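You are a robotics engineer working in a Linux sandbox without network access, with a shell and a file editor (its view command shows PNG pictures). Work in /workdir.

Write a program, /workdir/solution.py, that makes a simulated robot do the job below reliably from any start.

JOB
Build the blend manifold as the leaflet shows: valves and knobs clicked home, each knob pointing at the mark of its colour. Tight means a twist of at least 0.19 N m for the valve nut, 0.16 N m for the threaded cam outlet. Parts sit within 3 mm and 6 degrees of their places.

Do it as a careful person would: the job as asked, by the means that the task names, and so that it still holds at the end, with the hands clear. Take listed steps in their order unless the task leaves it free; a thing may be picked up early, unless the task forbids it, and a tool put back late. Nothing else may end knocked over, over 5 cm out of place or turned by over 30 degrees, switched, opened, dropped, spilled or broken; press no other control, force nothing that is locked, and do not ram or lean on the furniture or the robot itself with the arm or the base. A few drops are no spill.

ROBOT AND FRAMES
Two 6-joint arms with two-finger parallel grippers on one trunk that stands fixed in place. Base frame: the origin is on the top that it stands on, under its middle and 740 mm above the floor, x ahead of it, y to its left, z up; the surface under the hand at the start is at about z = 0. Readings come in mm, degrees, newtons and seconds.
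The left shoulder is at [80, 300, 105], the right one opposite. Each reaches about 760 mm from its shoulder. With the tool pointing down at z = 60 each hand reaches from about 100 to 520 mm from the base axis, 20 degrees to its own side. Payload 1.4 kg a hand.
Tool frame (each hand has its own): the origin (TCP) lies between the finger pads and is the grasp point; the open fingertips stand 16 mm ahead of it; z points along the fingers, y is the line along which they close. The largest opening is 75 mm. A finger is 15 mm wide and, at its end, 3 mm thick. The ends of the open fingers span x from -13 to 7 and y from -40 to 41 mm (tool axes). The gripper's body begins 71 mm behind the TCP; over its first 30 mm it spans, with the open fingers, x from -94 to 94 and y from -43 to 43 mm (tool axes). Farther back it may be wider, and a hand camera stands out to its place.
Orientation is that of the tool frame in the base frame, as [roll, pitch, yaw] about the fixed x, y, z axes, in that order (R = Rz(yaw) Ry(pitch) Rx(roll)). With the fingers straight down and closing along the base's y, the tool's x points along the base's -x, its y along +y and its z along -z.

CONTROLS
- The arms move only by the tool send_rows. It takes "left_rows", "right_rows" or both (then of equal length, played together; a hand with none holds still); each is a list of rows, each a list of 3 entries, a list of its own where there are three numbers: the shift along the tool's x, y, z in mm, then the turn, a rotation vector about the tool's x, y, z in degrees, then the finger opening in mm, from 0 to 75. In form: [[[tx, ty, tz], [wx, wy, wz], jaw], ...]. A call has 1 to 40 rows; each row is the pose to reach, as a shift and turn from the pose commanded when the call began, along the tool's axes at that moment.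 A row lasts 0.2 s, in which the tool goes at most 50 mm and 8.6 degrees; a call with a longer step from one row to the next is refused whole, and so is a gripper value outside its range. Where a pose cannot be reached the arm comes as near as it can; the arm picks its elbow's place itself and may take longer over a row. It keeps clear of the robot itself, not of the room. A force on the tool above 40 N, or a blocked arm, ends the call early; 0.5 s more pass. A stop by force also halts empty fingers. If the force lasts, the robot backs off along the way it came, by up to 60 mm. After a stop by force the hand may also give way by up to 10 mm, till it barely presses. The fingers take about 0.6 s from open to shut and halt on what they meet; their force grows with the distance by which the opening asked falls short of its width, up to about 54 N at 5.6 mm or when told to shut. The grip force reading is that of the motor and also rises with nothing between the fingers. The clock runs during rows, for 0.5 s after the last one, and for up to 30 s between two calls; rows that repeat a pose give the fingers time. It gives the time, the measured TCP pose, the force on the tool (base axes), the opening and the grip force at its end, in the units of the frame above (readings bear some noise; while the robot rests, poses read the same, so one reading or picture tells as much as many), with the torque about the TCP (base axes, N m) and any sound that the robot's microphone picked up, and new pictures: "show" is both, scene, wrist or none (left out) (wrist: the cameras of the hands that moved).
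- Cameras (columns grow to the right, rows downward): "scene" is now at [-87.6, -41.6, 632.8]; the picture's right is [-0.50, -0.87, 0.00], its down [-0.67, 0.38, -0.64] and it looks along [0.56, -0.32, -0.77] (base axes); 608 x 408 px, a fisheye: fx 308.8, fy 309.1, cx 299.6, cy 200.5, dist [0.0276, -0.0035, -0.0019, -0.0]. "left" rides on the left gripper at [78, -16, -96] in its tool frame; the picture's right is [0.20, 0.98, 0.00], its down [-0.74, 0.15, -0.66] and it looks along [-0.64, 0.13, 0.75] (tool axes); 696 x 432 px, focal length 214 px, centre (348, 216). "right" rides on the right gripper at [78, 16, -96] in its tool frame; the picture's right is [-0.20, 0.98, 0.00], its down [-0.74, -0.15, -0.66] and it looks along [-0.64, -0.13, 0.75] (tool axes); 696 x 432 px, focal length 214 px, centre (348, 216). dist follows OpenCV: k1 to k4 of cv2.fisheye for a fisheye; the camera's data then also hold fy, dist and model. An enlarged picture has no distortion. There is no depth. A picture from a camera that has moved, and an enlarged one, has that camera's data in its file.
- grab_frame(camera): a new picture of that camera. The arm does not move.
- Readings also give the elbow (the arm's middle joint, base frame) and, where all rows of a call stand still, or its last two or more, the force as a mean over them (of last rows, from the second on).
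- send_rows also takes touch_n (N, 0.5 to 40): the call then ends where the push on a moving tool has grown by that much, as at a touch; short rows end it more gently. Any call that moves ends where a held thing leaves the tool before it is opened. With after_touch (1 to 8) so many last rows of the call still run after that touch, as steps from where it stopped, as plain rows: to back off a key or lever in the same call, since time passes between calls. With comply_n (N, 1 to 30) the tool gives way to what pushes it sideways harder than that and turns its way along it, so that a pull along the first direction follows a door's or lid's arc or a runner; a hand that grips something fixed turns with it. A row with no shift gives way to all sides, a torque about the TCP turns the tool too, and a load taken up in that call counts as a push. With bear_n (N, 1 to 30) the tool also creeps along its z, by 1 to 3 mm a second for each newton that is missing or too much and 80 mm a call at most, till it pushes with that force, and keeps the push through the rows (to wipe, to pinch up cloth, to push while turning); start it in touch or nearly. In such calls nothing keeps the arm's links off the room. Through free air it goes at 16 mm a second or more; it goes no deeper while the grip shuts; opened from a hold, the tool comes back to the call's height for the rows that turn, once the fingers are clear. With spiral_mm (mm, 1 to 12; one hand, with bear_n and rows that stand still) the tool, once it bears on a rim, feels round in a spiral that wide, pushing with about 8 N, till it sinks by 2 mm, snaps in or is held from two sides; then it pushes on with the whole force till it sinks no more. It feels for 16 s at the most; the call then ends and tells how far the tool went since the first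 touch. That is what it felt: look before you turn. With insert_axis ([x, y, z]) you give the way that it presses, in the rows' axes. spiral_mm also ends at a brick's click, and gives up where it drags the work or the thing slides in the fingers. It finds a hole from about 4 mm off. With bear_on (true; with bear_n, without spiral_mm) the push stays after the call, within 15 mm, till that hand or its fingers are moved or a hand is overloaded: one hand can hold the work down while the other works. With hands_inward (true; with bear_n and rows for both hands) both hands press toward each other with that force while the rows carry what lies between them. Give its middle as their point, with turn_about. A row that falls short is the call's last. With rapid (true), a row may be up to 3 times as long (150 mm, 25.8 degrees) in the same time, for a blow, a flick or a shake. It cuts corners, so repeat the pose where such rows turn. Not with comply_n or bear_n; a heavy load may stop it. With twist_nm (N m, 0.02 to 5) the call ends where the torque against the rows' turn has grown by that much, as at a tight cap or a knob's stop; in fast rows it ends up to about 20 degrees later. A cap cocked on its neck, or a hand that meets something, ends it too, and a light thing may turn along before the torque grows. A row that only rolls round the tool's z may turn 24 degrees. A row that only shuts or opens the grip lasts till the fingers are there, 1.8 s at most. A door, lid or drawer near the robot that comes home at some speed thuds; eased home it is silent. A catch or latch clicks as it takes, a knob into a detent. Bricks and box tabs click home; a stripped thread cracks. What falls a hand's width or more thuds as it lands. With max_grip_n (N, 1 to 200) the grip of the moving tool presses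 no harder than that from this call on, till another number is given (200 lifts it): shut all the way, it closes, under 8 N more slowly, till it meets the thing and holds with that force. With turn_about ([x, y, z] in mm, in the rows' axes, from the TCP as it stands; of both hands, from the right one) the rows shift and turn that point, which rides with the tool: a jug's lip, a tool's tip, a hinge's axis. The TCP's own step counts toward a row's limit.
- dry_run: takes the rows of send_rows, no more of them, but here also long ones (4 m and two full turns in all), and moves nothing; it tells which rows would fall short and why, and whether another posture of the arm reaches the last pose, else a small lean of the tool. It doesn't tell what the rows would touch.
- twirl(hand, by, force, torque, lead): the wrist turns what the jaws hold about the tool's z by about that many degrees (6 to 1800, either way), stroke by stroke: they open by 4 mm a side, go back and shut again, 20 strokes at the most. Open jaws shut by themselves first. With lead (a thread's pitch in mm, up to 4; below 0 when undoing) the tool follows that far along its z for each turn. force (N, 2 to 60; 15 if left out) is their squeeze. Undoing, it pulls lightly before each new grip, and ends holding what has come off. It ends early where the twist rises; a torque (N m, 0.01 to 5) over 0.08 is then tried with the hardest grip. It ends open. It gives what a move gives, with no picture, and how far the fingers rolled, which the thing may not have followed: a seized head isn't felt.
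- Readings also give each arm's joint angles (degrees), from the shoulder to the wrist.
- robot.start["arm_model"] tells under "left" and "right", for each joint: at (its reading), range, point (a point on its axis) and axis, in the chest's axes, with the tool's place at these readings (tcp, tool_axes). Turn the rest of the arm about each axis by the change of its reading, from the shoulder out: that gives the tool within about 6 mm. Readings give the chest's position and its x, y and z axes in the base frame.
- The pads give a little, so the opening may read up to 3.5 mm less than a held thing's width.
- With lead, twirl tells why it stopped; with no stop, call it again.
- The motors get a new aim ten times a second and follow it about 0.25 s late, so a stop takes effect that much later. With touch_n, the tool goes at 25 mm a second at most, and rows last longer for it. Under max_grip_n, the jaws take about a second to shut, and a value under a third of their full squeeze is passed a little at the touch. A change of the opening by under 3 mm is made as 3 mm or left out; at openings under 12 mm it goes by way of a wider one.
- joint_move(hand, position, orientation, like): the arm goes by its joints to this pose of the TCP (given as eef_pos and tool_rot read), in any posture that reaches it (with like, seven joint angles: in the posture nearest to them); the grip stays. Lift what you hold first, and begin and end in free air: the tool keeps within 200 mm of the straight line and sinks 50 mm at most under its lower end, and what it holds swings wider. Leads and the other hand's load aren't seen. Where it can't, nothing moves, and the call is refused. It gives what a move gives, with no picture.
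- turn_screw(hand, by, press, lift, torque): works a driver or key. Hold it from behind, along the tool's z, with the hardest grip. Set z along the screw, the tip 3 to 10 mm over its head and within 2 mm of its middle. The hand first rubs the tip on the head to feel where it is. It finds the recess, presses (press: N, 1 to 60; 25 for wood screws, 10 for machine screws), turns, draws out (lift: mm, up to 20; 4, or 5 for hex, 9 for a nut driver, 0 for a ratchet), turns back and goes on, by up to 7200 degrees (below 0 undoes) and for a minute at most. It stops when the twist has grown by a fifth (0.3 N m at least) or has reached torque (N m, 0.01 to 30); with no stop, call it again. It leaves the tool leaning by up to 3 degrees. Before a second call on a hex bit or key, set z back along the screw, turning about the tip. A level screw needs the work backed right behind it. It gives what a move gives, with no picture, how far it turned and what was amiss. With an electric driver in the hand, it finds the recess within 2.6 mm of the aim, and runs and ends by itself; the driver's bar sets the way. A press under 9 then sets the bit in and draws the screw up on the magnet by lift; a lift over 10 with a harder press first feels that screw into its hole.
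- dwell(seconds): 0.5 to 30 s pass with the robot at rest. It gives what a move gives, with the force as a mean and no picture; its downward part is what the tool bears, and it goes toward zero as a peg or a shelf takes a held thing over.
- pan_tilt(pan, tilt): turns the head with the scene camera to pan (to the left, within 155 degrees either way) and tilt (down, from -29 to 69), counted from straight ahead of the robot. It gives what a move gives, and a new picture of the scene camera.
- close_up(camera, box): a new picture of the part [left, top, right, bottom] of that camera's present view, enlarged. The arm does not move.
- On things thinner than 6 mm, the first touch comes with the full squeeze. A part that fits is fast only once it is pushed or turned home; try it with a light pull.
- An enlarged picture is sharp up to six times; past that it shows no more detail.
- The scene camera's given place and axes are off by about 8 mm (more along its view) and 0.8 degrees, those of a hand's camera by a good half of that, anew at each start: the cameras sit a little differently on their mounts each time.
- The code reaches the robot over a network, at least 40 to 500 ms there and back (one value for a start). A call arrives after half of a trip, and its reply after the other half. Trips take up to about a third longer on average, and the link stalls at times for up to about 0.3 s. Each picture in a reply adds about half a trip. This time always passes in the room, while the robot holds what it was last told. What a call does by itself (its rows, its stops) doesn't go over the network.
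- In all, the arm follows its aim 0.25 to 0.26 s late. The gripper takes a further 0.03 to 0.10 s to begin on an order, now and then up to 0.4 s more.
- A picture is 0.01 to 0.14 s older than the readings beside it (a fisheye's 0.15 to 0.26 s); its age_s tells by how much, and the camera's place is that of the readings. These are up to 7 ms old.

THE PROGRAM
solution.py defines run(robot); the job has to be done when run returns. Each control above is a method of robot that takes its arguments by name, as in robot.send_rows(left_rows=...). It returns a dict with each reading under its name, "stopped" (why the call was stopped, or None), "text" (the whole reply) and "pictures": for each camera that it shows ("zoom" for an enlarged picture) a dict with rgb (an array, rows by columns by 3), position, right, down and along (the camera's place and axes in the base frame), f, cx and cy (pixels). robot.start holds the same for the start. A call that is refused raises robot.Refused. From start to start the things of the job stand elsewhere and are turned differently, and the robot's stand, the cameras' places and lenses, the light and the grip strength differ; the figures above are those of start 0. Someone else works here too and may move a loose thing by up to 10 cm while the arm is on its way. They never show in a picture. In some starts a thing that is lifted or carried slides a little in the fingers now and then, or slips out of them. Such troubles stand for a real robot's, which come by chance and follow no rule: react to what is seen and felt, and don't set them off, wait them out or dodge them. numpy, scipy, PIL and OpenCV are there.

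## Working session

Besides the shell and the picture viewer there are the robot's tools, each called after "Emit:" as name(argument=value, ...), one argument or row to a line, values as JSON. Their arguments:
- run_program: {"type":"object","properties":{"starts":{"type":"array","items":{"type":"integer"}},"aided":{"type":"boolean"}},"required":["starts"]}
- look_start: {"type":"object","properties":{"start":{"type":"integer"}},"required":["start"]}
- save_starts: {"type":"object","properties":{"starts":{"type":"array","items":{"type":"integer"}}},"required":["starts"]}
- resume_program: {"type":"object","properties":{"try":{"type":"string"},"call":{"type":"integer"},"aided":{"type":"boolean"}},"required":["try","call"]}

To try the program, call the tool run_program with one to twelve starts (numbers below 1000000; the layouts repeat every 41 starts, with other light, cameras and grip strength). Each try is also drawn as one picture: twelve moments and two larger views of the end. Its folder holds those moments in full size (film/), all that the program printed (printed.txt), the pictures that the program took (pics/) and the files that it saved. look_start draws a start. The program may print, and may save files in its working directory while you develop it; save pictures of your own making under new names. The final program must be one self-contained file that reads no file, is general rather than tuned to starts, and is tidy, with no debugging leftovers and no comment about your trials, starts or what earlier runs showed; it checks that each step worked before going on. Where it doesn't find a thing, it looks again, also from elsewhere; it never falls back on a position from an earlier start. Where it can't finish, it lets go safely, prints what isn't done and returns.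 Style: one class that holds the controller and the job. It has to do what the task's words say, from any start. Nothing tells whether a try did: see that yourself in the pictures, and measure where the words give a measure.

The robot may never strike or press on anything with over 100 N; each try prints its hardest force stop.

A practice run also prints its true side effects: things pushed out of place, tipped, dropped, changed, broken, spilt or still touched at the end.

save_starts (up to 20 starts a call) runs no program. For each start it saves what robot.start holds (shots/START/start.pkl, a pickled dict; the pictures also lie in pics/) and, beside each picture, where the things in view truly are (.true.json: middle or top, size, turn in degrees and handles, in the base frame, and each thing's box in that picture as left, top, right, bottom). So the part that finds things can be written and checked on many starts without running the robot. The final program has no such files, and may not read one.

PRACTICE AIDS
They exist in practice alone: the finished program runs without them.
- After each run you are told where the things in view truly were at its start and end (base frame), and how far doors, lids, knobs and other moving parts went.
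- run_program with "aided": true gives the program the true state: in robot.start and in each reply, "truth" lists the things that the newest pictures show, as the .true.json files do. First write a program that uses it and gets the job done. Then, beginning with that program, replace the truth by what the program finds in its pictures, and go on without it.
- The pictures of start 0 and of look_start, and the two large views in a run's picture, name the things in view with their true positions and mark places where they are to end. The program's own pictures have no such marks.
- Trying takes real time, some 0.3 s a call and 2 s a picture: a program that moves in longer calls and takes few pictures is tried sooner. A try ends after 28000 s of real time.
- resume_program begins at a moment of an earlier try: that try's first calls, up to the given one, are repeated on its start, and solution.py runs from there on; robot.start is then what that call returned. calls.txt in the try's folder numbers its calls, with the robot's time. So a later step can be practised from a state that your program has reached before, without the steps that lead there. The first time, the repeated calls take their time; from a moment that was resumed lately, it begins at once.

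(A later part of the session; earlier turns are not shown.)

```bash
cd /workdir && cat p6.py
```

```text
    # ------------------------------------------------------------ planning

    def seat(self, y, height):
        return self.manifold @ posed((0, y, height), 180)

    def table_margin(self, points):
        """How far points lie inside the table's edge."""
        edges = ConvexHull(self.table.points[:, :2]).equations
        return -(points[..., :2] @ edges[:, :2].T + edges[:, 2]).max(-1)

    def stages(self, obstacles, kind, all_round):
        """Some poses in which a part could be set down on a free spot of the table."""
        points = plan_points()[::5, ::5].reshape(-1, 3)
        room = np.minimum(room_aside(obstacles, points), self.table_margin(points) - 50)
        reaches = np.array([np.linalg.norm((points - hand.base[:3, 3])[:, :2], axis=1) for hand in self.hands])
        spots = []
        for reach in (reaches.max(0), *reaches, reaches.max(0), *reaches, reaches.max(0)):
            merits = room.clip(0, 100) - (abs(reach - 330) - 80).clip(0) + self.random.uniform(0, 15, len(room))
            merits[(room < 40) | (points[:, 0] < 110)] -= 1000
            spots.append(points[np.argmax(merits)])
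            room = np.minimum(room, np.linalg.norm(points - spots[-1], axis=1) / 2 + 25)
        rests = RESTS[kind] + TUMBLED.get(kind, ())[:1] if all_round else STAGING_RESTS.get(kind, RESTS[kind])
        return [pose for spot in spots for tilt, height in rests
                for pose in resting_poses(kind, spot + height * UP, tilt)[::3]]

    def plan(self, part, y, all_round=False):
        """The first move of the best way to a seat: hand, hold and goal. The way may have stops for new holds."""
        def costs_at(pose, lift=LIFT):
            return np.concatenate([grips_at(obstacles, hand, kind, pose, holds, lift).costs for hand in self.hands])

        kind, obstacles, all_round = part.kind, self.obstacles(without=part), all_round or is_tumbled(part)
        holds, drawbacks = holds_of(kind, all_round)
        drawbacks = np.tile(drawbacks, 2) + self.doubt(2 * len(holds))
        heights, switching = HEIGHTS[kind], np.repeat([hand is not self.hand for hand in self.hands], len(holds))
        first = costs_at(part.pose) + drawbacks + switching
        last = 2 * costs_at(self.seat(y, heights.low), heights.look - heights.low)
        is_unfit = (abs(lean_of(holds)) > PRESSING_LEAN.get(kind, 180)) | (width_of(kind, holds) > WIDTHS[kind])
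        last[np.tile(is_unfit, 2)] = np.inf
        if not np.isfinite(last.min()):
            raise Setback(f"there is no room to fit the {kind}")
        routes = [(first + last, None)]
        if first.min() + last.min() + STOP_COST < routes[0][0].min():
            stages = self.stages(obstacles, kind, all_round)
            middle = np.array([costs_at(stage) for stage in stages])
            onward = (middle + drawbacks + last).min(1) + STOP_COST
            for _ in range(2):
                onward = np.minimum(onward, (middle + drawbacks + (middle + onward[:, None]).min(0)).min(1) + STOP_COST)
            routes += [(first + costs + rest + distance(stage[:3, 3], part.pose[:3, 3]) / 400, stage)
                       for stage, costs, rest in zip(stages, middle, onward)]
        costs, stage = min(routes, key=lambda route: route[0].min())
        best = np.argmin(costs)
        if not np.isfinite(costs[best]):
            return None if all_round else self.plan(part, y, True)
        return Record(hand=self.hands[best // len(holds)], hold=holds[best % len(holds)], stage=stage, cost=costs[best])

    def best_grip(self, hand, kind, pose, hold, lift=LIFT, without=None):
        grips = grips_at(self.obstacles(without), hand, kind, pose, hold[None], lift)
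        if not np.isfinite(grips.costs[0]):
            raise Setback(f"there is no room to hold the {kind} that way")
        return grips.tools[0], grips.jaws[0]

    def nearest_hand(self, place):
        return min(self.hands, key=lambda hand: max(distance(place, hand.base[:3, 3]), 480) + (hand is not self.hand))

    # ------------------------------------------------------------ finding parts

    def lookouts(self):
        """Places for the hands' cameras to search: first those that the scene camera cannot see."""
        places = [carried(self.manifold, (100, y, 0)) for y in (100, -100)]
        places += [carried(self.leaflet, (-15, y, 0)) for y in (-210, -70, 70, 210)]
        places += [carried(self.manifold, (0, y, BLOCK_TOP)) for y in (-70, 70)]
        places += [(x, y * side, 0) for side in (-1, 1) for x, y in ((120, 430), (190, 330))]
        places += [(x, y * side, 0) for side in (-1, 1) for x, y in ((200, 120), (420, 150), (450, 450), (250, 650))]
        return np.array(places + [carried(self.manifold, (-110, 0, 0))], float)

    def candidates(self, kind):
        """The loose parts of a kind; if none is known, it looks again from the head and then with the hands."""
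        def known():
            return [part for part in self.loose if part.kind == kind]

        if not known() or self.setbacks % 2:
            self.park(self.hand)
            for place in SURVEY:
                self.observe(self.look_from_head(place))
        for place in self.lookouts():
            if known():
                break
            hand = self.nearest_hand(place)
            with suppress(Setback):
                self.go_and_look(hand, place, 15, 250)
                self.observe(self.look(hand))
        if not known():
            raise Setback(f"no {kind} is to be seen")
        return known()

    def is_ball_on_plate(self, part):
        x, y, z = carried(inverse(self.manifold), part.pose[:3, 3])
        return part.kind == "ball" and abs(x) < 60 and -172 < y < 182 and z < BLOCK_TOP

    def inspect(self, part, hand):
        """Measures a part from close by, and takes note of what lies round it; None if it is gone."""
        place = part.pose[:3, 3]
        self.go_and_look(hand, place)
        self.observe(self.look(hand))
        nearest = min(self.loose, key=lambda other: distance(other.pose[:3, 3], place), default=None)
        if nearest is not None and distance(nearest.pose[:3, 3], place) < 18:
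            place = nearest.pose[:3, 3]
            self.loose = [other for other in self.loose if other is not nearest]
        view = self.zoom(hand, place[None], 48)
        kinds = [kind for kind in self.kinds_left() if COLOUR_OF[kind] == COLOUR_OF[part.kind]]
        hidden, pixel = self.clutter(view) | self.covered(view, self.loose), project(view, place)
        if self.is_ball_on_plate(part):
            found = ball_on_plate(view, self.manifold, 0.72)
        else:
            found = match_part(view, hidden, kinds, self.fallen, pixel, self.level_at(view, pixel), 16)
        if found is not None:
            self.loose.append(found)
        return found if found is not None and found.kind == part.kind else None

    def find_seat(self, hand, y):
        """A view of a seat, and the manifold's pose as the hand now reckons it."""
        seat = self.seat(y, BLOCK_TOP)
        view = self.zoom(hand, carried(seat, circle(80, 0)), 0)
        parts = self.seated + [part for part in self.loose if part.pose[2, 3] > BLOCK_TOP]
        bosses = silhouette(view, BOSSES, self.manifold, 1) & ~silhouette(view, BORE_MOUTHS, self.manifold, 3)
        fit = fit_edges(view, self.covered(view, parts) | bosses, MANIFOLD, self.manifold,
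                        (1.5, 1.5, 1, 0.3, 0.3, 0.4), 4, False, seat[:3, 3])
        return view, fit.pose if fit.support > 0.45 else self.manifold

    def examine(self, kind, y):
        """The part of this kind that is seen on a seat; None if there is none."""
        heights = HEIGHTS[kind]
        place = self.seat(y, max(heights.home, BOSS_TOP))[:3, 3]
        hand = self.nearest_hand(place)
        self.go_and_look(hand, place, 0 if kind == "ball" else 38 if kind in COLOURS else 50)
        view, manifold = self.find_seat(hand, y)
        view = seen_from(self.zoom(hand, place[None], 40), manifold)
        if kind == "ball":
            top = np.all([silhouette(view, [lathe("any", disc)], frame((0, y, 0)), 0)
                          for disc in ((4.5, heights.home + 6), (8.5, BOSS_TOP))], axis=0) & ~view.hidden
            if top.sum() < 30:
                raise Setback("the camera does not see into the bore")
            rim = silhouette(view, BLOCK_FACE, np.eye(4), 0) & (view.maps["grey"] > 0.6)
            ratio = np.median(view.rgb[top]) / np.median(view.rgb[rim])
            return Record(kind=kind, pose=self.seat(y, heights.home)) if ratio > 0.2 else None
        model = PARTS[kind]
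        model = shape(model.solids[1:], model.prints[:1]) if kind in ("valve", "outlet") else model
        turns = np.arange(0, 360, 10) if kind in COLOURS else [180]
        fits = []
        for height in sorted({heights.home, heights.set_on, heights.set_on + 6}):
            match = slide_match(view, view.hidden, model, posed((0, y, height), turns), 1.25, 2)
            if match.likeness > 0.55:
                match.pose[:3, 3], wobble = (0, y, height), 1 if height == heights.home else 5
                fits.append(fit_edges(view, view.hidden, model, match.pose, (0.5, 0.5, 4, wobble, wobble, 8),
                                      pivot=np.array([0, y, min(height, BOSS_TOP) if kind == "valve" else height])))
        best = max(fits, key=lambda fit: fit.support, default=Record(support=0))
        return Record(kind=kind, pose=self.manifold @ best.pose, seen=1) if best.support > 0.4 else None

    # ------------------------------------------------------------ picking and placing

    def shut_on(self, hand, kind, hold):
        self.set_jaw(hand, 0, max_grip_n=20 if kind == "ball" else 200)
        if not self.is_holding(hand, kind, hold):
            raise Setback(f"the fingers did not shut on the {kind}")

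    def last_look(self, part, hand, others):
        """How far a part lies from its known place, as the hand over it sees it; zero if the view is blocked."""
        model = PARTS[part.kind]
        view = self.zoom(hand, carried(part.pose, model.points), 15)
        if self.is_ball_on_plate(part):
            found = ball_on_plate(view, self.manifold, 0.6)
        else:
            hidden = self.covered(view, others) | self.manifold_sides(view) & (part.pose[2, 3] < BLOCK_TOP)
            match = slide_match(view, hidden, model, part.pose[None], 1.25, 14)
            sight, shift = (match.pose - view.camera)[:3, 3], (match.pose - part.pose)[:3, 3]
            shift -= sight * (shift @ sight) / (sight @ sight) * (1 - sight[2] ** 2 / (sight @ sight)) ** 2
            wobble = 4 if part.pose[2, 3] > BOSS_TOP else 0.5
            fit = fit_edges(view, hidden, model, shifted(part.pose, shift), (2.5, 2.5, 2.5, wobble, wobble, 2))
            found = fit if fit.support > 0.4 else None
        if found is not None and distance(found.pose[:3, 3], part.pose[:3, 3]) < 10:
            return (found.pose - part.pose)[:3, 3]
        beam = np.linspace(part.pose[:3, 3], view.camera[:3, 3], 40)[5:]
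        if room_aside(self.obstacles(without=part), beam).min() > 2:
            raise Setback(f"the {part.kind} is no longer where it was")
        return np.zeros(3)

    def pick(self, part, hand, hold):
        """Shuts the hand on a part, after a last look at it, and lifts it. A posture in which that fails is noted."""
        kind = part.kind
        tool, jaw = self.best_grip(hand, kind, part.pose, hold, without=part)
        self.take_turn(hand)
        hand.jaw = jaw
        hand.mishaps.append(joints_for(hand, tool))
        self.travel(hand, joints_for(hand, backed_off(tool, LIFT)))
        others = [other for other in self.loose if other is not part]
        tool = shifted(tool, self.last_look(part, hand, others))
        self.settle(hand, backed_off(tool, 16))
        self.approach(hand, tool)
        if distance(tool[:3, 3], self.tool(hand)[:3, 3]) > 5:
            raise Setback(f"the fingers met something on the way to the {kind}")
        hold = shifted(hold, (0, 0, (tool - self.tool(hand))[:3, 3] @ tool[:3, 2]))
        self.shut_on(hand, kind, hold)
        self.loose, self.held = others, Record(kind=kind, hand=hand, hold=hold)
        self.rise(hand)
        hand.mishaps.pop()
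        self.check_hold()

    def check_hold(self):
        """Measures how the part lies in the fingers."""
        kind, hand, hold = self.held.kind, self.held.hand, self.held.hold
        view = self.zoom(hand, carried(self.tool(hand) @ hold, PART_POINTS[kind]), 12)
        axes = turned("y", np.degrees(np.arctan2(hold[0, 2], hold[2, 2])))
        turns = {"ball": (0.01, 0.01, 0.01), "valve": (4, 6, 0.01)}.get(kind, (0.7, 6, 6 if kind in COLOURS else 0.01))
        fit = fit_edges(seen_from(view, self.tool(hand) @ axes), view.hidden, PARTS[kind], inverse(axes) @ hold,
                        (1.5, 0.7, 1.5, *turns), 4)
        if fit.support > 0.4:
            self.held.hold = axes @ fit.pose

    def held_pose(self):
        return self.tool(self.held.hand) @ self.held.hold

    def tool_for(self, goal):
        """The nearest tool pose that has the held part at the goal."""
        return lined_up(self.held.kind, self.held_pose(), goal) @ inverse(self.held.hold)

    def let_go(self, hand, jaw):
        self.ease(hand)
        self.held = None
        self.set_jaw(hand, jaw)
        self.rise(hand)

    def set_down(self, stage):
        kind, hand = self.held.kind, self.held.hand
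        tool, jaw = self.best_grip(hand, kind, stage, self.held.hold)
        self.travel(hand, joints_for(hand, backed_off(tool, LIFT)))
        self.check_hold()
        self.glide(hand, self.tool_for(shifted(stage, 12 * UP)))
        self.approach(hand, self.tool_for(shifted(stage, -5 * UP)))
        if self.held_pose()[2, 3] > stage[2, 3] + 7:
            raise Setback(f"something is in the way of the {kind}")
        self.loose.append(Record(kind=kind, pose=stage, seen=1))
        self.let_go(hand, jaw)
        return self.loose[-1]

    def lower_onto_seat(self, y, radius):
        """Lowers the held part onto its seat, till it clicks if it is one that does.

        If it meets the rim, it is tried again on a circle round the spot.
        """
        def goal(height, aside=(0, 0, 0)):
            return self.tool_for(manifold @ posed(np.add(aside, (0, y, height)), 180))

        kind, hand, heights = self.held.kind, self.held.hand, HEIGHTS[self.held.kind]
        self.check_hold()
        manifold = self.find_seat(hand, y)[1]
        self.settle(hand, goal(heights.clear))
        for aside in (np.zeros(3), *circle(radius, 0, count=6)[[0, 3, 1, 4, 2, 5]]):
            self.settle(hand, goal(heights.near, aside), 0.6)
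            self.approach(hand, goal(heights.set_on - 3 * (kind != "ball"), aside))
            is_down = (inverse(manifold) @ self.held_pose())[2, 3] < heights.set_on + 3.5
            if is_down and (kind not in CLICKING or self.press(hand, heights)):
                return True
        self.glide(hand, goal(heights.look))
        return False

    def insert(self, y):
        """Carries the held part to its seat, fits it and lets go."""
        kind, hand, heights = self.held.kind, self.held.hand, HEIGHTS[self.held.kind]
        tool, jaw = self.best_grip(hand, kind, self.seat(y, heights.low), self.held.hold, heights.look - heights.low)
        self.travel(hand, joints_for(hand, shifted(tool, (heights.look - heights.low) * UP)))
        self.clicked, self.turned = False, 0
        if not any(self.lower_onto_seat(y, radius) for radius in (1.8, 3.2)):
            raise Setback(f"the {kind} does not go onto its seat")
        self.seated.append(Record(kind=kind, pose=self.seat(y, heights.home if kind == "ball" else heights.set_on)))
        self.let_go(hand, jaw)

    def press(self, hand, heights):
        """Presses the held part down, harder if it has gone in but not home; tells whether it clicked."""
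        for force, highest in ((18, np.inf), (30, heights.home + 8)):
            if not self.clicked and self.held_pose()[2, 3] < highest:
                self.shift(hand, -UP * (heights.set_on - heights.home + force), 1.5, touch_n=force)
                self.ease(hand)
        return self.clicked

    def drag(self, part):
        """Draws a part that cannot be taken where it lies to where it can, with the fingertips on its top."""
        obstacles, points = self.obstacles(without=part), carried(part.pose, PART_POINTS[part.kind])
        top = points[points[:, 2] > points[:, 2].max() - 2].mean(0)
        starts = [grips_at(obstacles, hand, "ball", frame(top), hold_of("ball", 0, 16)[None]) for hand in self.hands]
        best = Record(cost=np.inf)
        for way in turned("z", np.arange(0, 360, 20))[:, :3, 0]:
            shifts = np.linspace(0, DRAG, 10)[:, None] * way
            room, moved = room_aside(obstacles, points[:, None] + shifts + 2 * UP), shifted(part.pose, shifts[-1])
            overlap = (room < 0).mean(0)
            if overlap.max() > overlap[0] + 0.05 or self.table_margin(moved[:3, 3]) < 45:
                continue
            cost = self.awkwardness(part, moved) + 20 * overlap.sum() - min(room[:, -1].min(), 25) / 10
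            for hand, start in zip(self.hands, starts):
                joints = joints_for(hand, np.array([shifted(start.tools[0], shift) for shift in shifts]))
                if (cost + start.costs[0] < best.cost and joint_room(joints).min() > 2
                        and room_for(obstacles, hand, joints, 8).min() > -1):
                    best = Record(cost=cost + start.costs[0], hand=hand, tool=start.tools[0], shift=shifts[-1])
        if not np.isfinite(best.cost):
            raise Setback(f"there is no way to take the {part.kind} to its seat")
        hand = best.hand
        self.take_turn(hand)
        hand.jaw = 8
        self.travel(hand, joints_for(hand, backed_off(best.tool, LIFT)))
        self.settle(hand, backed_off(best.tool, 10))
        self.approach(hand, shifted(best.tool, -8 * UP))
        self.shift(hand, best.shift, 3, bear_n=4)
        self.rise(hand)
        part.pose = shifted(part.pose, best.shift)

    def bring(self, kind, y, part):
        """Brings this part, or else one of its kind, to a seat; it is set down on the way where it needs a new hold."""
        is_measured = part is not None
        for _ in range(12):
            part = part or min(self.candidates(kind),
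                               key=lambda other: (other.pose[2, 3] < BLOCK_TOP, self.awkwardness(other)))
            move = self.plan(part, y)
            hand = move.hand if move else self.nearest_hand(part.pose[:3, 3])
            if not is_measured or hand is not self.hand and part.pose[2, 3] < BOSS_TOP:
                part = self.inspect(part, hand)
                is_measured = part is not None
            elif move is None:
                self.drag(part)
                is_measured = False
            else:
                self.pick(part, hand, move.hold)
                if move.stage is None:
                    return self.insert(y)
                part, is_measured = self.set_down(move.stage), False
        raise Setback(f"the {kind} does not get to its seat")

    def awkwardness(self, part, pose=None):
        """How hard it is to take a part where it lies, or in another pose."""
        obstacles, (holds, drawbacks) = self.obstacles(without=part), holds_of(part.kind, is_tumbled(part))
        costs = [grips_at(obstacles, hand, part.kind, part.pose if pose is None else pose, holds).costs + drawbacks
                 for hand in self.hands]
        return min(np.min(costs), 20) + float(self.doubt(()))

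    # ------------------------------------------------------------ screwing

    def plan_stroke(self, part, y):
        """Hand, hold and headings of the longest stroke that turns a part on its seat."""
        obstacles, headings, best = self.obstacles(without=part), np.arange(540, -180, -3), Record(merit=-np.inf)
        for hand in self.hands:
            for lean in (0, -10, 10, -20, 20, -30, 30, -40, 40):
                hold = hold_of(part.kind, lean)
                tools = self.seat(y, HEIGHTS[part.kind].home) @ turned("z", headings) @ inverse(hold)
                joints = joints_for(hand, tools)
                free = np.minimum(joint_room(joints), joint_room(joints_for(hand, backed_off(tools, LIFT)))) > 5
                free[free] = room_for(obstacles, hand, joints[free], WIDTHS[part.kind] + 16) > 1
                stroke = max(np.split(headings, np.flatnonzero(~free)), key=len)[1:]
                merit = min(len(stroke), 51) - 1.5 * abs(lean) - 3 * (hand is not self.hand)
                if len(stroke) > 10 and merit > best.merit:
                    middle = stroke[max(len(stroke) - 51, 0) // 2:][:51]
                    best = Record(merit=merit, hand=hand, hold=hold, headings=middle)
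        if not np.isfinite(best.merit):
            raise Setback(f"there is no room to turn the {part.kind}")
        return best.hand, best.hold, best.headings

    def twist(self, hand):
        return self.read(hand, "torque")[2]

    def screw(self, part, y):
        """Screws a part down stroke by stroke, until the twist shows that it is tight."""
        def tools(headings):
            sunk = np.minimum(PITCH * (self.turned + stroke[0] - headings) / 360, heights.set_on - heights.home)
            seats = shifted(posed((0, y, heights.set_on), 180 + headings), -np.multiply.outer(sunk, UP))
            return manifold @ seats @ inverse(hold)

        def heading():
            angle = heading_of((inverse(manifold) @ self.tool(hand) @ hold)[:3, 0]) - 180
            return stroke.mean() + wrapped(angle - stroke.mean())

        def turn(headings, limit):
            """Turns through these headings; tells whether the twist reached its limit."""
            poses = shifted(tools(headings), -UP * (self.turned < 100))
            stopped = self.send(hand, self.asked(hand, poses), twist_nm=limit)
            if not self.is_holding(hand, kind, hold):
                raise Setback(f"the fingers slid off the {kind}")
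            if stopped and "torque" not in stopped:
                raise Setback("a stroke was stopped: " + stopped)
            return bool(stopped)

        kind, heights, manifold = part.kind, HEIGHTS[part.kind], self.manifold
        hand, hold, stroke = self.plan_stroke(part, y)
        self.take_turn(hand)
        hand.jaw = jaw = WIDTHS[kind] + 16
        self.travel(hand, joints_for(hand, backed_off(tools(stroke[0]), LIFT)))
        manifold = self.find_seat(hand, y)[1]
        self.settle(hand, backed_off(tools(stroke[0]), 16))
        self.approach(hand, tools(stroke[0]))
        running, strain = [0.08], 0
        while strain < 5:
            if self.turned > THREAD + OVERRUN:
                raise Setback(f"the {kind} turns without getting tight")
            self.settle(hand, tools(stroke[0]))
            self.shut_on(hand, kind, hold)
            start = heading()
            free = stroke[self.turned + start - stroke < THREAD - 100]
            if len(free) > 6 and not turn(np.r_[free[:4], free[5::2], free[-1]], 0.15):
                running.append(self.twist(hand))
            angle = heading() if len(free) < len(stroke) or heading() > stroke[-1] + 8 else stroke[-1]
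            while angle > stroke[-1] and strain < 5:
                angle -= 2 if self.twist(hand) > np.median(running) + 0.07 else 6
                if turn(np.array([angle] * 2), 0.3):
                    angle, strain = heading(), strain + 3
                excess = self.twist(hand) - np.median(running)
                strain += (excess > 0.17) + 5 * (excess > 0.33)
            self.turned += start - heading()
            self.set_jaw(hand, jaw)
            if strain < 5:
                self.send(hand, self.asked(hand, tools(np.r_[np.arange(heading(), stroke[0], 7.5), stroke[0]])))
        self.rise(hand)

    # ------------------------------------------------------------ the job

    def sits_right(self, part):
        """Whether a part on its seat is home, or ready to be screwed down."""
        heights, pose = HEIGHTS[part.kind], inverse(self.manifold) @ part.pose
        if part.kind in THREADED:
            return pose[2, 3] < heights.set_on + PLACE_TOLERANCE and self.turned < THREAD + OVERRUN
        if part.kind in COLOURS and not (self.clicked and abs(heading_of(-pose[:3, 0])) < TURN_TOLERANCE):
            return False
        return pose[2, 3] < heights.home + PLACE_TOLERANCE

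    def attempt(self, number):
        """Does a step of the leaflet, from wherever an earlier attempt has left it, and checks it."""
        kind, y = STEPS[number]
        self.kind = kind
        part = self.examine(kind, y) if self.setbacks else None
        if part is None or not self.sits_right(part):
            del self.seated[number:]
            self.bring(kind, y, part)
            part = self.examine(kind, y)
            if part is None or not self.sits_right(part):
                raise Setback(f"the {kind} does not sit right")
        self.seated[number:] = [part]
        if kind in THREADED:
            self.screw(part, y)
            part = self.examine(kind, y)
            if part is None or part.pose[2, 3] > HEIGHTS[kind].home + PLACE_TOLERANCE:
                raise Setback(f"the {kind} is not screwed home")
        self.seated[number:] = [Record(kind=kind, pose=self.seat(y, HEIGHTS[kind].home))]
        self.loose = [part for part in self.loose if part.kind in self.kinds_left()]

    def put_away(self):
        """Sets the held part down wherever that is easiest."""
        kind, hand, obstacles = self.held.kind, self.held.hand, self.obstacles()
        stages = self.stages(obstacles, kind, abs(lean_of(self.held.hold)) > 65)
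        costs = [grips_at(obstacles, hand, kind, stage, self.held.hold[None]).costs[0] for stage in stages]
        self.set_down(stages[np.argmin(costs + self.doubt(len(costs)))])

    def recover(self):
        """Empties the hand safely and draws it back. From now on a part of the present kind may have fallen over."""
        hand = self.hand
        self.fallen.add(self.kind)
        for _ in range(3):
            if self.held and self.is_holding(**vars(self.held)):
                with suppress(Setback):
                    self.rise(hand)
                    self.put_away()
        self.held = None
        with suppress(Setback):
            self.set_jaw(hand, hand.jaw or self.read(hand, "width") + 10)
            self.rise(hand)

    def insist(self, step, *arguments):
        """Runs a step, and runs it again after each setback or degenerate fit, up to a limit."""
        self.clicked = False
        for hand in self.hands:
            hand.mishaps = []
        for self.setbacks in range(ATTEMPTS):
            try:
                return step(*arguments)
            except (Setback, ValueError) as setback:
                print(f"Setback: {setback}.")
                self.recover()
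        raise Setback("a step has failed again and again")

    def build(self):
        done = 0
        try:
            self.insist(self.prepare)
            while done < len(STEPS):
                self.insist(self.attempt, done)
                done += 1
            print("The manifold is built.")
        except Setback as setback:
            print(f"Stopped, as {setback}. Not fitted:", ", ".join(kind for kind, _ in STEPS[done:]))
        with suppress(Setback):
            self.park(self.hand)


def run(robot):
    ManifoldBuilder(robot).build()
```

```bash
cd /workdir && cat p5.py
```

```text
# ---------------------------------------------------------------- the controller and the job

# Doubt about each camera's errors: its mount and its base (shift, turn), then its arm's joint offsets and sag.
HAND_SPREAD = [(3, 3, 6, 0.3, 0.3, 0.3), (6, 6, 2, 0.3, 0.7, 0.3), (0.7, 0.4, 0.4, 2, 2, 3), (0.05,) * 6]
HEAD_SPREAD = [(6, 6, 14, 0.7, 0.7, 0.7), (2, 2, 1, 0.2, 0.2, 0.2), (1,) * 6, (1,) * 6]
ERROR_SPREAD = np.array([HAND_SPREAD, HAND_SPREAD, HEAD_SPREAD])
SURVEY = ((190, 170), (470, 130), (190, -200), (470, -230), (150, -570), (450, -560), (700, -350))


class Setback(Exception):
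    """A step went wrong in a way that a fresh look and another try may mend."""


class ManifoldBuilder:
    def __init__(self, robot):
        self.robot = robot
        self.reading = dict(robot.start)
        self.hands = [Record(name=name, side=side, root=frame(SHOULDERS[name]), jaw=75.0, mishaps=[])
                      for name, side in SIDES.items()]
        self.head = Record(name="scene", root=np.eye(4))
        self.cameras = [*self.hands, self.head]
        for camera in self.cameras:
            camera.lens = robot.start["pictures"][camera.name]
            camera.wood = wood_colour(camera.lens["rgb"])
            camera.base, camera.errors = camera.root, np.zeros(ERROR_SPREAD.shape[1:])
        for hand in self.hands:
            hand.aim = tool_pose(hand, self.read_joints(hand))
            hand.mount = inverse(hand.aim) @ given_camera(hand.lens)
        self.sightings = []
        self.manifold = self.board = self.leaflet = self.table = None
        self.loose, self.seated, self.fallen = [], [], set()
        self.held = self.kind = None
        self.hand = self.hands[1]
        self.clicked, self.turned = False, 0
        self.setbacks = 0
        self.random = np.random.default_rng(0)

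    # ------------------------------------------------------------ readings

    def call(self, control, **arguments):
        try:
            reply = getattr(self.robot, control)(**arguments)
        except self.robot.Refused as refusal:
            raise Setback(f"{control} was refused: {refusal}") from refusal
        self.reading.update(reply)
        self.clicked |= any(line.startswith("heard") and ("snap" in line or "click" in line)
                            for line in reply["text"].splitlines())
        return reply

    def read(self, hand, name):
        return self.reading[f"{hand.name}_{name}"]

    def read_joints(self, hand):
        return np.delete(self.read(hand, "joint angles"), 2)

    def true_joints(self, hand, joints):
        torque = weight_torque(hand, joints)
        return joints + hand.errors[2] + (SAG + hand.errors[3]) * torque + PLAY * np.tanh(torque / 0.1)

    def joints_to_ask(self, hand, joints):
        return 2 * joints - self.true_joints(hand, joints)

    def joints(self, hand):
        return self.true_joints(hand, self.read_joints(hand))

    def tool(self, hand):
        return tool_pose(hand, self.joints(hand))

    def push(self, hand):
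        """How hard the tool presses down."""
        return self.read(hand, "contact_force")[2]

    def is_holding(self, hand, kind, hold):
        return WIDTHS[kind] - 4.5 < self.read(hand, "width") < width_of(kind, hold) + 0.3

    # ------------------------------------------------------------ motion

    def send(self, hand, poses, **options):
        """Runs the tool through poses as the motors count them; tells why it stopped early, if it did."""
        while len(poses):
            rows = offset(inverse(hand.aim) @ np.array(poses[:40]))
            rows = rows[:np.argmax(np.r_[np.linalg.norm(rows[:, 3:], axis=1) > 165, True])]
            arguments = {hand.name + "_rows": [[row[:3].tolist(), row[3:].tolist(), float(hand.jaw)] for row in rows]}
            stopped = self.call("send_rows", **arguments, **options)["stopped"]
            hand.aim, poses = poses[len(rows) - 1], poses[len(rows):]
            reached = tool_pose(hand, self.read_joints(hand))
            if stopped or "bear_n" in options:
                hand.aim = reached
            elif not len(poses) and abs(self.push(hand)) < 4:
                lag = offset(inverse(hand.aim) @ reached).reshape(2, 3)
                excess = np.clip(1 - np.array([1.2, 0.6]) / (np.linalg.norm(lag, axis=1) + 1e-9), 0, 1)
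                hand.aim = hand.aim @ frame(*(lag * excess[:, None]))
            if self.held and self.held.hand is hand and not self.is_holding(**vars(self.held)):
                raise Setback(f"the {self.held.kind} slipped in the fingers")
            if stopped:
                return stopped
        return None

    def run_joints(self, hand, stations):
        path = joint_path(hand, [joints_for(hand, hand.aim), *self.joints_to_ask(hand, np.array(stations))])
        stopped = self.send(hand, tool_pose(hand, np.vstack([path, path[-1]])))
        if stopped:
            raise Setback("a move was stopped: " + stopped)

    def run_line(self, hand, end, pace, **options):
        """Goes straight to a pose as the motors count it, by pace mm a row."""
        step = offset(inverse(hand.aim) @ end)
        count = int(max(np.linalg.norm(step[:3]) / pace, np.linalg.norm(step[3:]) / 4)) + 1
        shares = np.r_[np.arange(1, count + 1) / count, 1]
        return self.send(hand, [hand.aim @ frame(*(share * step).reshape(2, 3)) for share in shares], **options)

    def asked(self, hand, tools):
        """The poses to ask for so that the tool truly gets to these."""
        joints = joints_for(hand, tools)
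        if np.isnan(joints).any():
            raise Setback("a pose is out of reach")
        return tool_pose(hand, self.joints_to_ask(hand, joints))

    def glide(self, hand, tool, pace=12, **options):
        return self.run_line(hand, self.asked(hand, tool), pace, **options)

    def shift(self, hand, way, pace=12, **options):
        return self.run_line(hand, shifted(hand.aim, way), pace, **options)

    def settle(self, hand, tool, tolerance=1.5):
        """Goes to a pose in free air and takes out what friction leaves over."""
        self.glide(hand, tool)
        for _ in range(4):
            gap = tool[:3, 3] - self.tool(hand)[:3, 3]
            if np.linalg.norm(gap * (1, 1, 0.3)) < tolerance:
                break
            self.shift(hand, 0.7 * gap)
        if distance(tool[:3, 3], self.tool(hand)[:3, 3]) > 5:
            raise Setback("the hand does not get to its place")

    def approach(self, hand, tool):
        """Goes slowly toward a pose until the tool meets something. Friction can feign a touch, so it tries twice."""
        for force in (7, 12):
            if not self.glide(hand, tool, 2, touch_n=force):
                break
        self.ease(hand)

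    def rise(self, hand):
        """Draws the hand straight back from its work, as far as it reaches."""
        tools = np.array([backed_off(self.tool(hand), length) for length in (LIFT, 25, 15, 5)])
        self.glide(hand, tools[np.argmax(joint_room(joints_for(hand, tools)) > 1)])

    def ease(self, hand):
        """Rises till the tool hardly presses."""
        for _ in range(3):
            if self.push(hand) < 4:
                break
            self.shift(hand, UP * (self.push(hand) - 2) / 3)

    def set_jaw(self, hand, jaw, **options):
        hand.jaw = min(jaw, 75)
        self.send(hand, [hand.aim] * 3, **options)

    def obstacles(self, without=None):
        things = [solid.points for solid in STAND + FOOT_PLATES]
        things += [circle(55, 370, hand.base[:3, 3]) for hand in self.hands]
        placed = [(MANIFOLD, self.manifold)] + [(PARTS[part.kind], part.pose) for part in self.loose + self.seated
                                                if part is not without]
        if self.board is not None:
            placed.append((BOARD, self.board))
        things += [carried(pose, solid.points) for model, pose in placed for solid in model.solids]
        return obstacle_map(things, [carried(self.leaflet, LEAFLET.points), carried(self.manifold, WALL.points)])

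    def travel(self, hand, goal, margin=14):
        """Goes to these joint angles by the shortest of some ways that keeps clear of everything."""
        def detours(joints):
            tucked = np.r_[joints[0], TUCKED[1:5], joints[5]]
            tool = tool_pose(hand, joints)
            escapes = joints_for(hand, np.array([shifted(tool, way) for way in (
                55 * UP, 35 * UP - 35 * tool[:3, 2], 25 * UP, -45 * tool[:3, 2])]))
            escapes = escapes[joint_room(escapes) > 2][:2]
            return [[], [joints + 0.35 * (tucked - joints)], [tucked]] + [
                [escape, *rest] for escape in escapes for rest in ([], [tucked])]

        if np.isnan(goal).any():
            raise Setback("a pose is out of reach")
        obstacles, start, best = self.obstacles(), self.joints(hand), (np.inf, None)
        for leaving in detours(start):
            for arriving in detours(goal):
                stations = [start, *leaving, *arriving[::-1], goal]
                path = np.vstack([start, joint_path(hand, stations, (9, 4))])
                room = room_for(obstacles, hand, path, hand.jaw, self.held)
                if room.min() > min(room[0], room[-1], 3) - 1.5 and len(path) + (margin - room).clip(0).sum() < best[0]:
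                    best = (len(path) + (margin - room).clip(0).sum(), stations[1:])
        if best[1] is None:
            raise Setback("there is no clear way")
        self.run_joints(hand, best[1])

    def tuck(self, hand):
        """Draws the hand up and in, and swings the arm out of the scene camera's way."""
        swing = self.joints(hand)[0]
        if abs(swing - PARKED[0]) > 10:
            self.run_joints(hand, [np.r_[swing, TUCKED[1:]], np.r_[PARKED[0], TUCKED[1:]], PARKED])

    def park(self, hand):
        if abs(self.joints(hand)[0] - PARKED[0]) > 10:
            self.travel(hand, np.r_[self.joints(hand)[0], TUCKED[1:]])
            self.tuck(hand)

    def take_turn(self, hand):
        """Leaves the table to this hand."""
        self.park(self.hands[hand is self.hands[0]])
        self.hand = hand
        if abs(self.joints(hand)[0] - PARKED[0]) <= 10:
            self.run_joints(hand, [np.r_[PARKED[0], TUCKED[1:]], np.r_[-50, TUCKED[1:]]])

    # ------------------------------------------------------------ looking

    def camera_pose(self, camera, source):
        """True pose of a camera; the source is its arm's joint readings, or the scene camera's given pose."""
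        if camera is self.head:
            pose = camera.base @ source
        else:
            pose = tool_pose(camera, self.true_joints(camera, source)) @ camera.mount
        return pose @ frame(*camera.errors[0].reshape(2, 3))

    def look(self, camera, box=None):
        """A new view, with the mask of the pixels that the robot hides."""
        if box is None:
            picture = self.call("grab_frame", camera=camera.name)["pictures"][camera.name]
        else:
            picture = self.call("close_up", camera=camera.name, box=[int(side) for side in box])["pictures"]["zoom"]
        source = given_camera(picture) if camera is self.head else self.read_joints(camera)
        view = make_view(picture, self.camera_pose(camera, source), camera.wood)
        view.owner, view.source = camera, source
        view.arms = silhouette(view, STAND, np.eye(4), 14) | silhouette(view, FOOT_PLATES, np.eye(4), 5)
        view.fingers = np.zeros_like(view.arms)
        for hand in self.hands:
            frames, gripper = link_frames(hand, self.joints(hand)), fingers(self.read(hand, "width")) + PALM
            if hand is camera:
                view.fingers = silhouette(view, gripper, frames[-1], 1.2)
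                bodies = zip(LINK_SOLIDS[:2], frames)
            else:
                bodies = [*zip(LINK_SOLIDS, frames), (gripper + camera_solids(hand.side), frames[-1])]
            for solids, pose in bodies:
                view.arms |= silhouette(view, solids, pose, 14)
        view.hidden = view.arms | view.fingers
        if self.leaflet is not None:
            grey = silhouette(view, MANIFOLD.solids, self.manifold, 4)
            if self.board is not None:
                grey |= silhouette(view, BOARD.solids, self.board, 4)
            view.maps["black"] = np.maximum(view.maps["black"], view.maps["glossy black"].clip(0, 1) * ~grey)
        return view

    def zoom(self, hand, points, margin):
        """An enlarged view of these points and a margin in mm round them."""
        lens, size = hand.lens, np.array(hand.lens["rgb"].shape[1::-1])
        local = carried(inverse(self.camera_pose(hand, self.read_joints(hand))), points)
        pixels = pixels_of(Record(f=lens["f"], middle=np.array([lens["cx"], lens["cy"]])), local).clip(0, size)
        span = np.ptp(pixels, axis=0) + 2 * margin * lens["f"] / max(local[:, 2].mean(), 50)
        half = size * np.clip((span / size).max(), 1 / 6, 1) / 2
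        middle = np.clip((pixels.min(0) + pixels.max(0)) / 2, half, size - half)
        return self.look(hand, np.r_[middle - half, middle + half])

    def look_from_head(self, place, span=200):
        sight = np.r_[place[:2], 0] - self.head.lens["position"]
        tilt = np.degrees(np.arctan2(-sight[2], np.linalg.norm(sight[:2])))
        picture = self.call("pan_tilt", pan=float(heading_of(sight)), tilt=float(min(tilt, 68)))["pictures"]["scene"]
        lens = Record(camera=given_camera(picture), f=picture["f"], middle=np.array([picture["cx"], picture["cy"]]))
        middle = np.clip(project(lens, np.r_[place[:2], 0]), span / 2, np.array(picture["rgb"].shape[1::-1]) - span / 2)
        return self.look(self.head, np.r_[middle - span / 2, middle + span / 2])

    def covered(self, view, parts, margin=2):
        """The pixels that the robot, what it holds, or these parts hide."""
        hidden = view.hidden
        if self.held:
            parts = [*parts, Record(kind=self.held.kind, pose=self.tool(self.held.hand) @ self.held.hold)]
        for part in parts:
            hidden = hidden | silhouette(view, PARTS[part.kind].solids, part.pose, margin)
        return hidden

    def manifold_sides(self, view):
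        return silhouette(view, MANIFOLD.solids, self.manifold, 2.5) & ~silhouette(view, BLOCK_FACE, self.manifold, 0)

    def clutter(self, view):
        """The pixels where no loose part is to be sought."""
        table = silhouette(view, [self.table], np.eye(4), 0) | silhouette(view, BLOCK_FACE, self.manifold, 0)
        table &= ~silhouette(view, LEAFLET.solids, self.leaflet, 4)
        table &= ~silhouette(view, MANIFOLD.solids if view.owner is self.head else MOUTHS, self.manifold, 4)
        return self.covered(view, self.seated, 4) | self.manifold_sides(view) | ~table

    def level_at(self, view, pixel):
        """Height of the top on which a part rests that shows at this pixel."""
        for pose, model, top in ((self.manifold, BLOCK_FACE[0], BLOCK_TOP), (self.board, BOARD.solids[0], BOARD_TOP)):
            if pose is not None:
                place = carried(inverse(pose), on_plane(view, pixel, top + 10))[:2]
                if (place > model.points.min(0)[:2] - 6).all() and (place < model.points.max(0)[:2] + 6).all():
                    return top
        return 0

    def sight_board(self, view):
        """Takes the board's place anew from a view, so that it agrees with what else the view shows."""
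        hidden = self.clutter(view)
        shown = visible(project(view, carried(self.board, BOARD.points)), hidden).mean()
        if shown > 0.15 and distance(view.camera[:3, 3], self.board[:3, 3]) < 300:
            match = slide_match(view, hidden, BOARD, self.board @ turned("z", (-3, 0, 3)), 2.5, 20)
            fit = fit_edges(view, hidden, BOARD, match.pose, (5, 5, 2, 1, 1, 2), 6, False)
            if fit.support > 0.5 and fit.hits > 60:
                self.board = posed(fit.pose[:3, 3] * (1, 1, 0), heading_of(fit.pose[:3, 0]))

    def kinds_left(self):
        return list(dict.fromkeys(kind for kind, _ in STEPS[len(self.seated):]))

    def observe(self, view):
        """Brings the board's place and the list of loose parts up to date with a view."""
        def is_plain(part):
            sight = view.camera[:3, 3] - part.pose[:3, 3]
            return np.linalg.norm(sight) < 2 * view.f and sight[2] > 0.4 * np.linalg.norm(sight)

        def is_likely(part):
            is_in_reach = min(distance(part.pose[:3, 3], hand.base[:3, 3]) for hand in self.hands) < 760
            return is_in_reach and (part.pose[2, 3] < BLOCK_TOP or part.kind == self.kind)

        if self.board is not None and view.owner is not self.head:
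            self.sight_board(view)
        hidden = self.clutter(view)
        found = find_parts(view, hidden, self.kinds_left(), self.fallen, self.level_at)
        found = [part for part in found if is_plain(part) and is_likely(part)]
        for part in list(self.loose):
            twins = [new for new in found if distance(new.pose[:3, 3], part.pose[:3, 3]) < 20]
            shown = visible(project(view, carried(part.pose, PART_POINTS[part.kind])), hidden).mean()
            enough = min(part.seen, 0.9)
            if is_plain(part) and shown > enough or any(new.seen >= enough for new in twins):
                self.loose = [other for other in self.loose if other is not part]
            else:
                found = [new for new in found if all(new is not twin for twin in twins)]
        self.loose += found
        if self.kind == "ball" and all(part.kind != "ball" for part in self.loose):
            self.loose += filter(None, [ball_on_plate(view, self.manifold, 0.79)])

    def viewpoints(self, hand, target, near, far, margin):
        """Joint angles from which the hand's camera sees a point past its fingers, and its lines of sight."""
        count, uniform = 5000, self.random.uniform
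        tools = turned("z", uniform(0, 360, count)) @ DOWNWARD @ turned("y", uniform(-55, 30, count))
        tools = tools @ turned("x", uniform(-30, 30, count))
        rays = np.c_[uniform(-0.55, 0.55, count), uniform(-0.6, -0.1, count), np.ones(count)]
        rays *= (uniform(near, far, count) / np.linalg.norm(rays, axis=1))[:, None]
        tools = shifted(tools, target - np.einsum("nij,nj->ni", tools[:, :3, :3], carried(hand.mount, rays)))
        joints, eyes = joints_for(hand, tools), carried(tools, hand.mount[:3, 3])
        keep = np.flatnonzero((joint_room(joints) > 8) & (eyes[:, 2] - target[2] > 0.4 * np.linalg.norm(rays, axis=1)))
        obstacles = self.obstacles()
        keep = keep[room_for(obstacles, hand, joints[keep], 75) > margin]
        if not len(keep):
            raise Setback("the hand finds no place to look from")
        sights = eyes[keep] - target
        beam = target + sights[:, None] * np.linspace(0.2, 0.7, 12)[:, None]
        return joints[keep], sights, room_at(obstacles, beam).min(1)

    def go_and_look(self, hand, target, slant=20, length=170, near=None):
        """Brings the hand's camera to where it sees a point from about this slant and distance."""
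        self.take_turn(hand)
        joints, sights, beam_room = self.viewpoints(hand, target, 0.85 * length, 2 * length, 18)
        lengths = np.linalg.norm(sights, axis=1)
        slants = np.degrees(np.arccos(sights[:, 2] / lengths))
        way = abs(joints - (self.joints(hand) if near is None else near)).sum(1)
        costs = abs(slants - slant) / 6 + abs(lengths - length) / 35 + (20 - beam_room).clip(0) / 3 + way / 70
        self.travel(hand, joints[np.argmin(costs + self.doubt(costs.shape))])

    def doubt(self, size):
        """Chance added to costs, so that a step that has failed is tried in another way."""
        return self.random.uniform(0, 0.8 * min(self.setbacks, 5), size)

    # ------------------------------------------------------------ calibration

    def sight(self, view, fit, anchor):
        """Keeps what a fit of one of the anchors or of the "fingers" says about the camera's pose."""
        noise = [0.5] * 3 + [0.12] * 3 if anchor in ANCHORS else [0.3] * 3 + [0.2] * 3
        covariance = inverse(fit.information + 1e-4 * np.eye(6)) + np.diag(noise) ** 2
        pose, weight = inverse(fit.pose) @ view.camera, inverse(np.linalg.cholesky(covariance))
        self.sightings.append(Record(camera=view.owner, source=view.source, anchor=anchor, pose=pose, weight=weight))

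    def calibrate(self):
        """Finds the errors of arms and cameras, and the anchors' places, that best explain all sightings."""
        groups = [[entry for entry in self.sightings if entry.camera is camera and entry.anchor == anchor]
                  for camera in self.cameras for anchor in (*ANCHORS, "fingers")]
        anchors = sorted(set(ANCHORS) & {entry.anchor for entry in self.sightings})

        def misfit(values):
            errors, places = np.split(values, [ERROR_SPREAD.size])
            for camera, own in zip(self.cameras, errors.reshape(ERROR_SPREAD.shape) * ERROR_SPREAD):
                camera.errors, camera.base = own, camera.root @ frame(*own[1].reshape(2, 3))
            terms, poses = [errors], {}
            for anchor, (x, y, heading, *slant) in zip(anchors, places.reshape(-1, 5)):
                setattr(self, anchor, posed((x, y, 0), heading))
                poses[anchor] = getattr(self, anchor) @ frame(turn=(*slant, 0))
                terms.append(np.divide(slant, (0.1, 0.4) if anchor == "manifold" else 0.1))
            for group in filter(None, groups):
                camera, anchor, sources = group[0].camera, group[0].anchor, np.array([entry.source for entry in group])
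                pose = poses[anchor] if anchor in poses else tool_pose(camera, self.true_joints(camera, sources))
                seen, reckoned = pose @ np.array([entry.pose for entry in group]), self.camera_pose(camera, sources)
                gaps = np.c_[(seen - reckoned)[:, :3, 3], offset(seen @ inverse(reckoned))[:, 3:]]
                terms.append(np.einsum("nij,nj->ni", [entry.weight for entry in group], gaps).ravel())
            return np.concatenate(terms)

        aims = [inverse(hand.base) @ hand.aim for hand in self.hands]
        values = np.r_[np.ravel([camera.errors for camera in self.cameras] / ERROR_SPREAD),
                       np.ravel([(*offset(getattr(self, anchor))[[0, 1, 5]], 0, 0) for anchor in anchors])]
        slopes, weights = approx_fprime(values, misfit, 1e-4), 1
        for _ in range(8):
            values -= np.linalg.solve(weights * slopes.T @ slopes, weights * slopes.T @ misfit(values))
            weights = 1 / np.hypot(1, misfit(values) / 2.5)
        for hand, aim in zip(self.hands, aims):
            hand.aim = hand.base @ aim

    def sight_anchor(self, view, anchor):
        """Finds an anchor near its known place in a view, and calibrates with it."""
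        model, eye = ANCHORS[anchor], view.camera[:3, 3]
        match = slide_match(view, view.hidden, model, getattr(self, anchor) @ turned("z", (-5, 0, 5)), 3, 45)
        fit = fit_edges(view, view.hidden, model, match.pose, (12, 12, 12, 2.5, 2.5, 2.5), 8, False, eye)
        is_found = fit.support > 0.55 and fit.hits > 90
        if is_found:
            self.sight(view, fit, anchor)
            self.calibrate()
        return is_found

    def sight_fingers(self, hand, jaw):
        self.set_jaw(hand, jaw)
        tips, tool = shape(fingers(self.read(hand, "width"))[:4]), self.tool(hand)
        view = self.zoom(hand, carried(tool, tips.points), 12)
        hidden = view.arms | silhouette(view, fingers(self.read(hand, "width"))[4:], tool, 4)
        fit = fit_edges(view, hidden, tips, tool, (5, 5, 5, 0.5, 0.5, 0.5), 8, pivot=view.camera[:3, 3])
        if fit.support > 0.5:
            self.sight(view, fit, "fingers")
            self.calibrate()

    def tour(self, hand, anchor, stops):
        """Shows an anchor to a hand's camera from postures that differ widely; tells how often it was found."""
        points = carried(getattr(self, anchor), ANCHORS[anchor].prints[0].points)
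        size = distance(points[0], points[-1])
        joints, sights, _ = self.viewpoints(hand, points.mean(0), 100 + size / 3, 150 + size, 60)
        steep = np.argsort(-sights[:, 2] / np.linalg.norm(sights, axis=1))[:max(len(joints) * 2 // 3, 12)]
        joints, chosen = joints[steep], [0]
        scaled = joints / (20, 20, 25, 25, 25, 60)
        while len(chosen) < stops:
            chosen.append(np.argmax(np.linalg.norm(scaled[:, None] - scaled[chosen], axis=2).min(1)))
        postures, seen = list(joints[chosen]), 0
        while postures:
            nearest = np.argmin(abs(np.array(postures) - self.joints(hand)).max(1))
            self.travel(hand, postures.pop(nearest), 55)
            seen += self.sight_anchor(self.zoom(hand, points, 35), anchor)
        return seen

    def calibrate_arm(self, hand):
        """Shows the fingers to the hand's camera, then the manifold and the board."""
        self.take_turn(hand)
        self.travel(hand, np.r_[35, TUCKED[1:]])
        for jaw in (40, 75):
            self.sight_fingers(hand, jaw)
        if self.tour(hand, "manifold", 8) < 4:
            raise Setback(f"the {hand.name} camera does not make out the manifold")
        if self.board is not None:
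            self.tour(hand, "board", 5)

    def beside_manifold(self, view):
        """Brings a scene view up to date with the calibration; masks all but the table round the manifold."""
        view.camera = self.camera_pose(self.head, view.source)
        off_table = ~silhouette(view, [self.table], np.eye(4), 0)
        return view.hidden | off_table | silhouette(view, MANIFOLD.solids, self.manifold, 5)

    def find_leaflet(self, overview):
        hidden = self.beside_manifold(overview)
        self.leaflet = self.manifold @ frame((195, 0, 0))
        for reach, turns in ((150, np.arange(-24, 25, 4)), (30, np.arange(-4, 5))):
            self.leaflet = slide_match(overview, hidden, LEAFLET, self.leaflet @ turned("z", turns), 5, reach).pose
        hidden = overview.hidden | silhouette(overview, MANIFOLD.solids, self.manifold, 5)
        for _ in range(3):
            fit = fit_edges(overview, hidden, LEAFLET_FACE, self.leaflet, (10, 10, 0.01, 0.01, 0.01, 3), 8)
            self.leaflet = fit.pose

    def find_board(self, overview):
        board = find_grey(overview, self.beside_manifold(overview), BOARD, BOARD_TOP)
        if board is not None:
            view = self.look_from_head(board[:3, 3], 115)
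            fits = [fit_edges(view, view.hidden, BOARD, pose, (5, 5, 0.3, 0.1, 0.1, 4), 6)
                    for pose in board @ turned("z", (0, 180))]
            self.board = max(fits, key=lambda fit: fit.hits).pose
            self.sight_anchor(view, "board")

    def find_manifold(self):
        """Looks for the manifold from the head, in several directions if need be; gives the view that shows it."""
        for place in ((400, -170), (400, 100), (300, -450), (650, -170)):
            overview = self.look_from_head(place, 380)
            self.table = table_outline([overview])
            off_table = ~silhouette(overview, [self.table], np.eye(4), 0)
            self.manifold = find_grey(overview, overview.hidden | off_table, MANIFOLD, BLOCK_TOP)
            if self.manifold is None:
                continue
            if self.sight_anchor(self.look_from_head(self.manifold[:3, 3], 170), "manifold"):
                return overview
        raise Setback("the manifold is not to be seen")

    def prepare(self):
        for hand in self.hands:
            self.tuck(hand)
        overview = self.find_manifold()
        self.find_leaflet(overview)
        self.find_board(overview)
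        for hand in self.hands[::-1]:
            self.calibrate_arm(hand)
        self.park(self.hand)
        views = [self.look_from_head(place) for place in SURVEY]
        self.table = table_outline(views)
        self.find_leaflet(overview)
        for view in views:
            self.observe(view)
```

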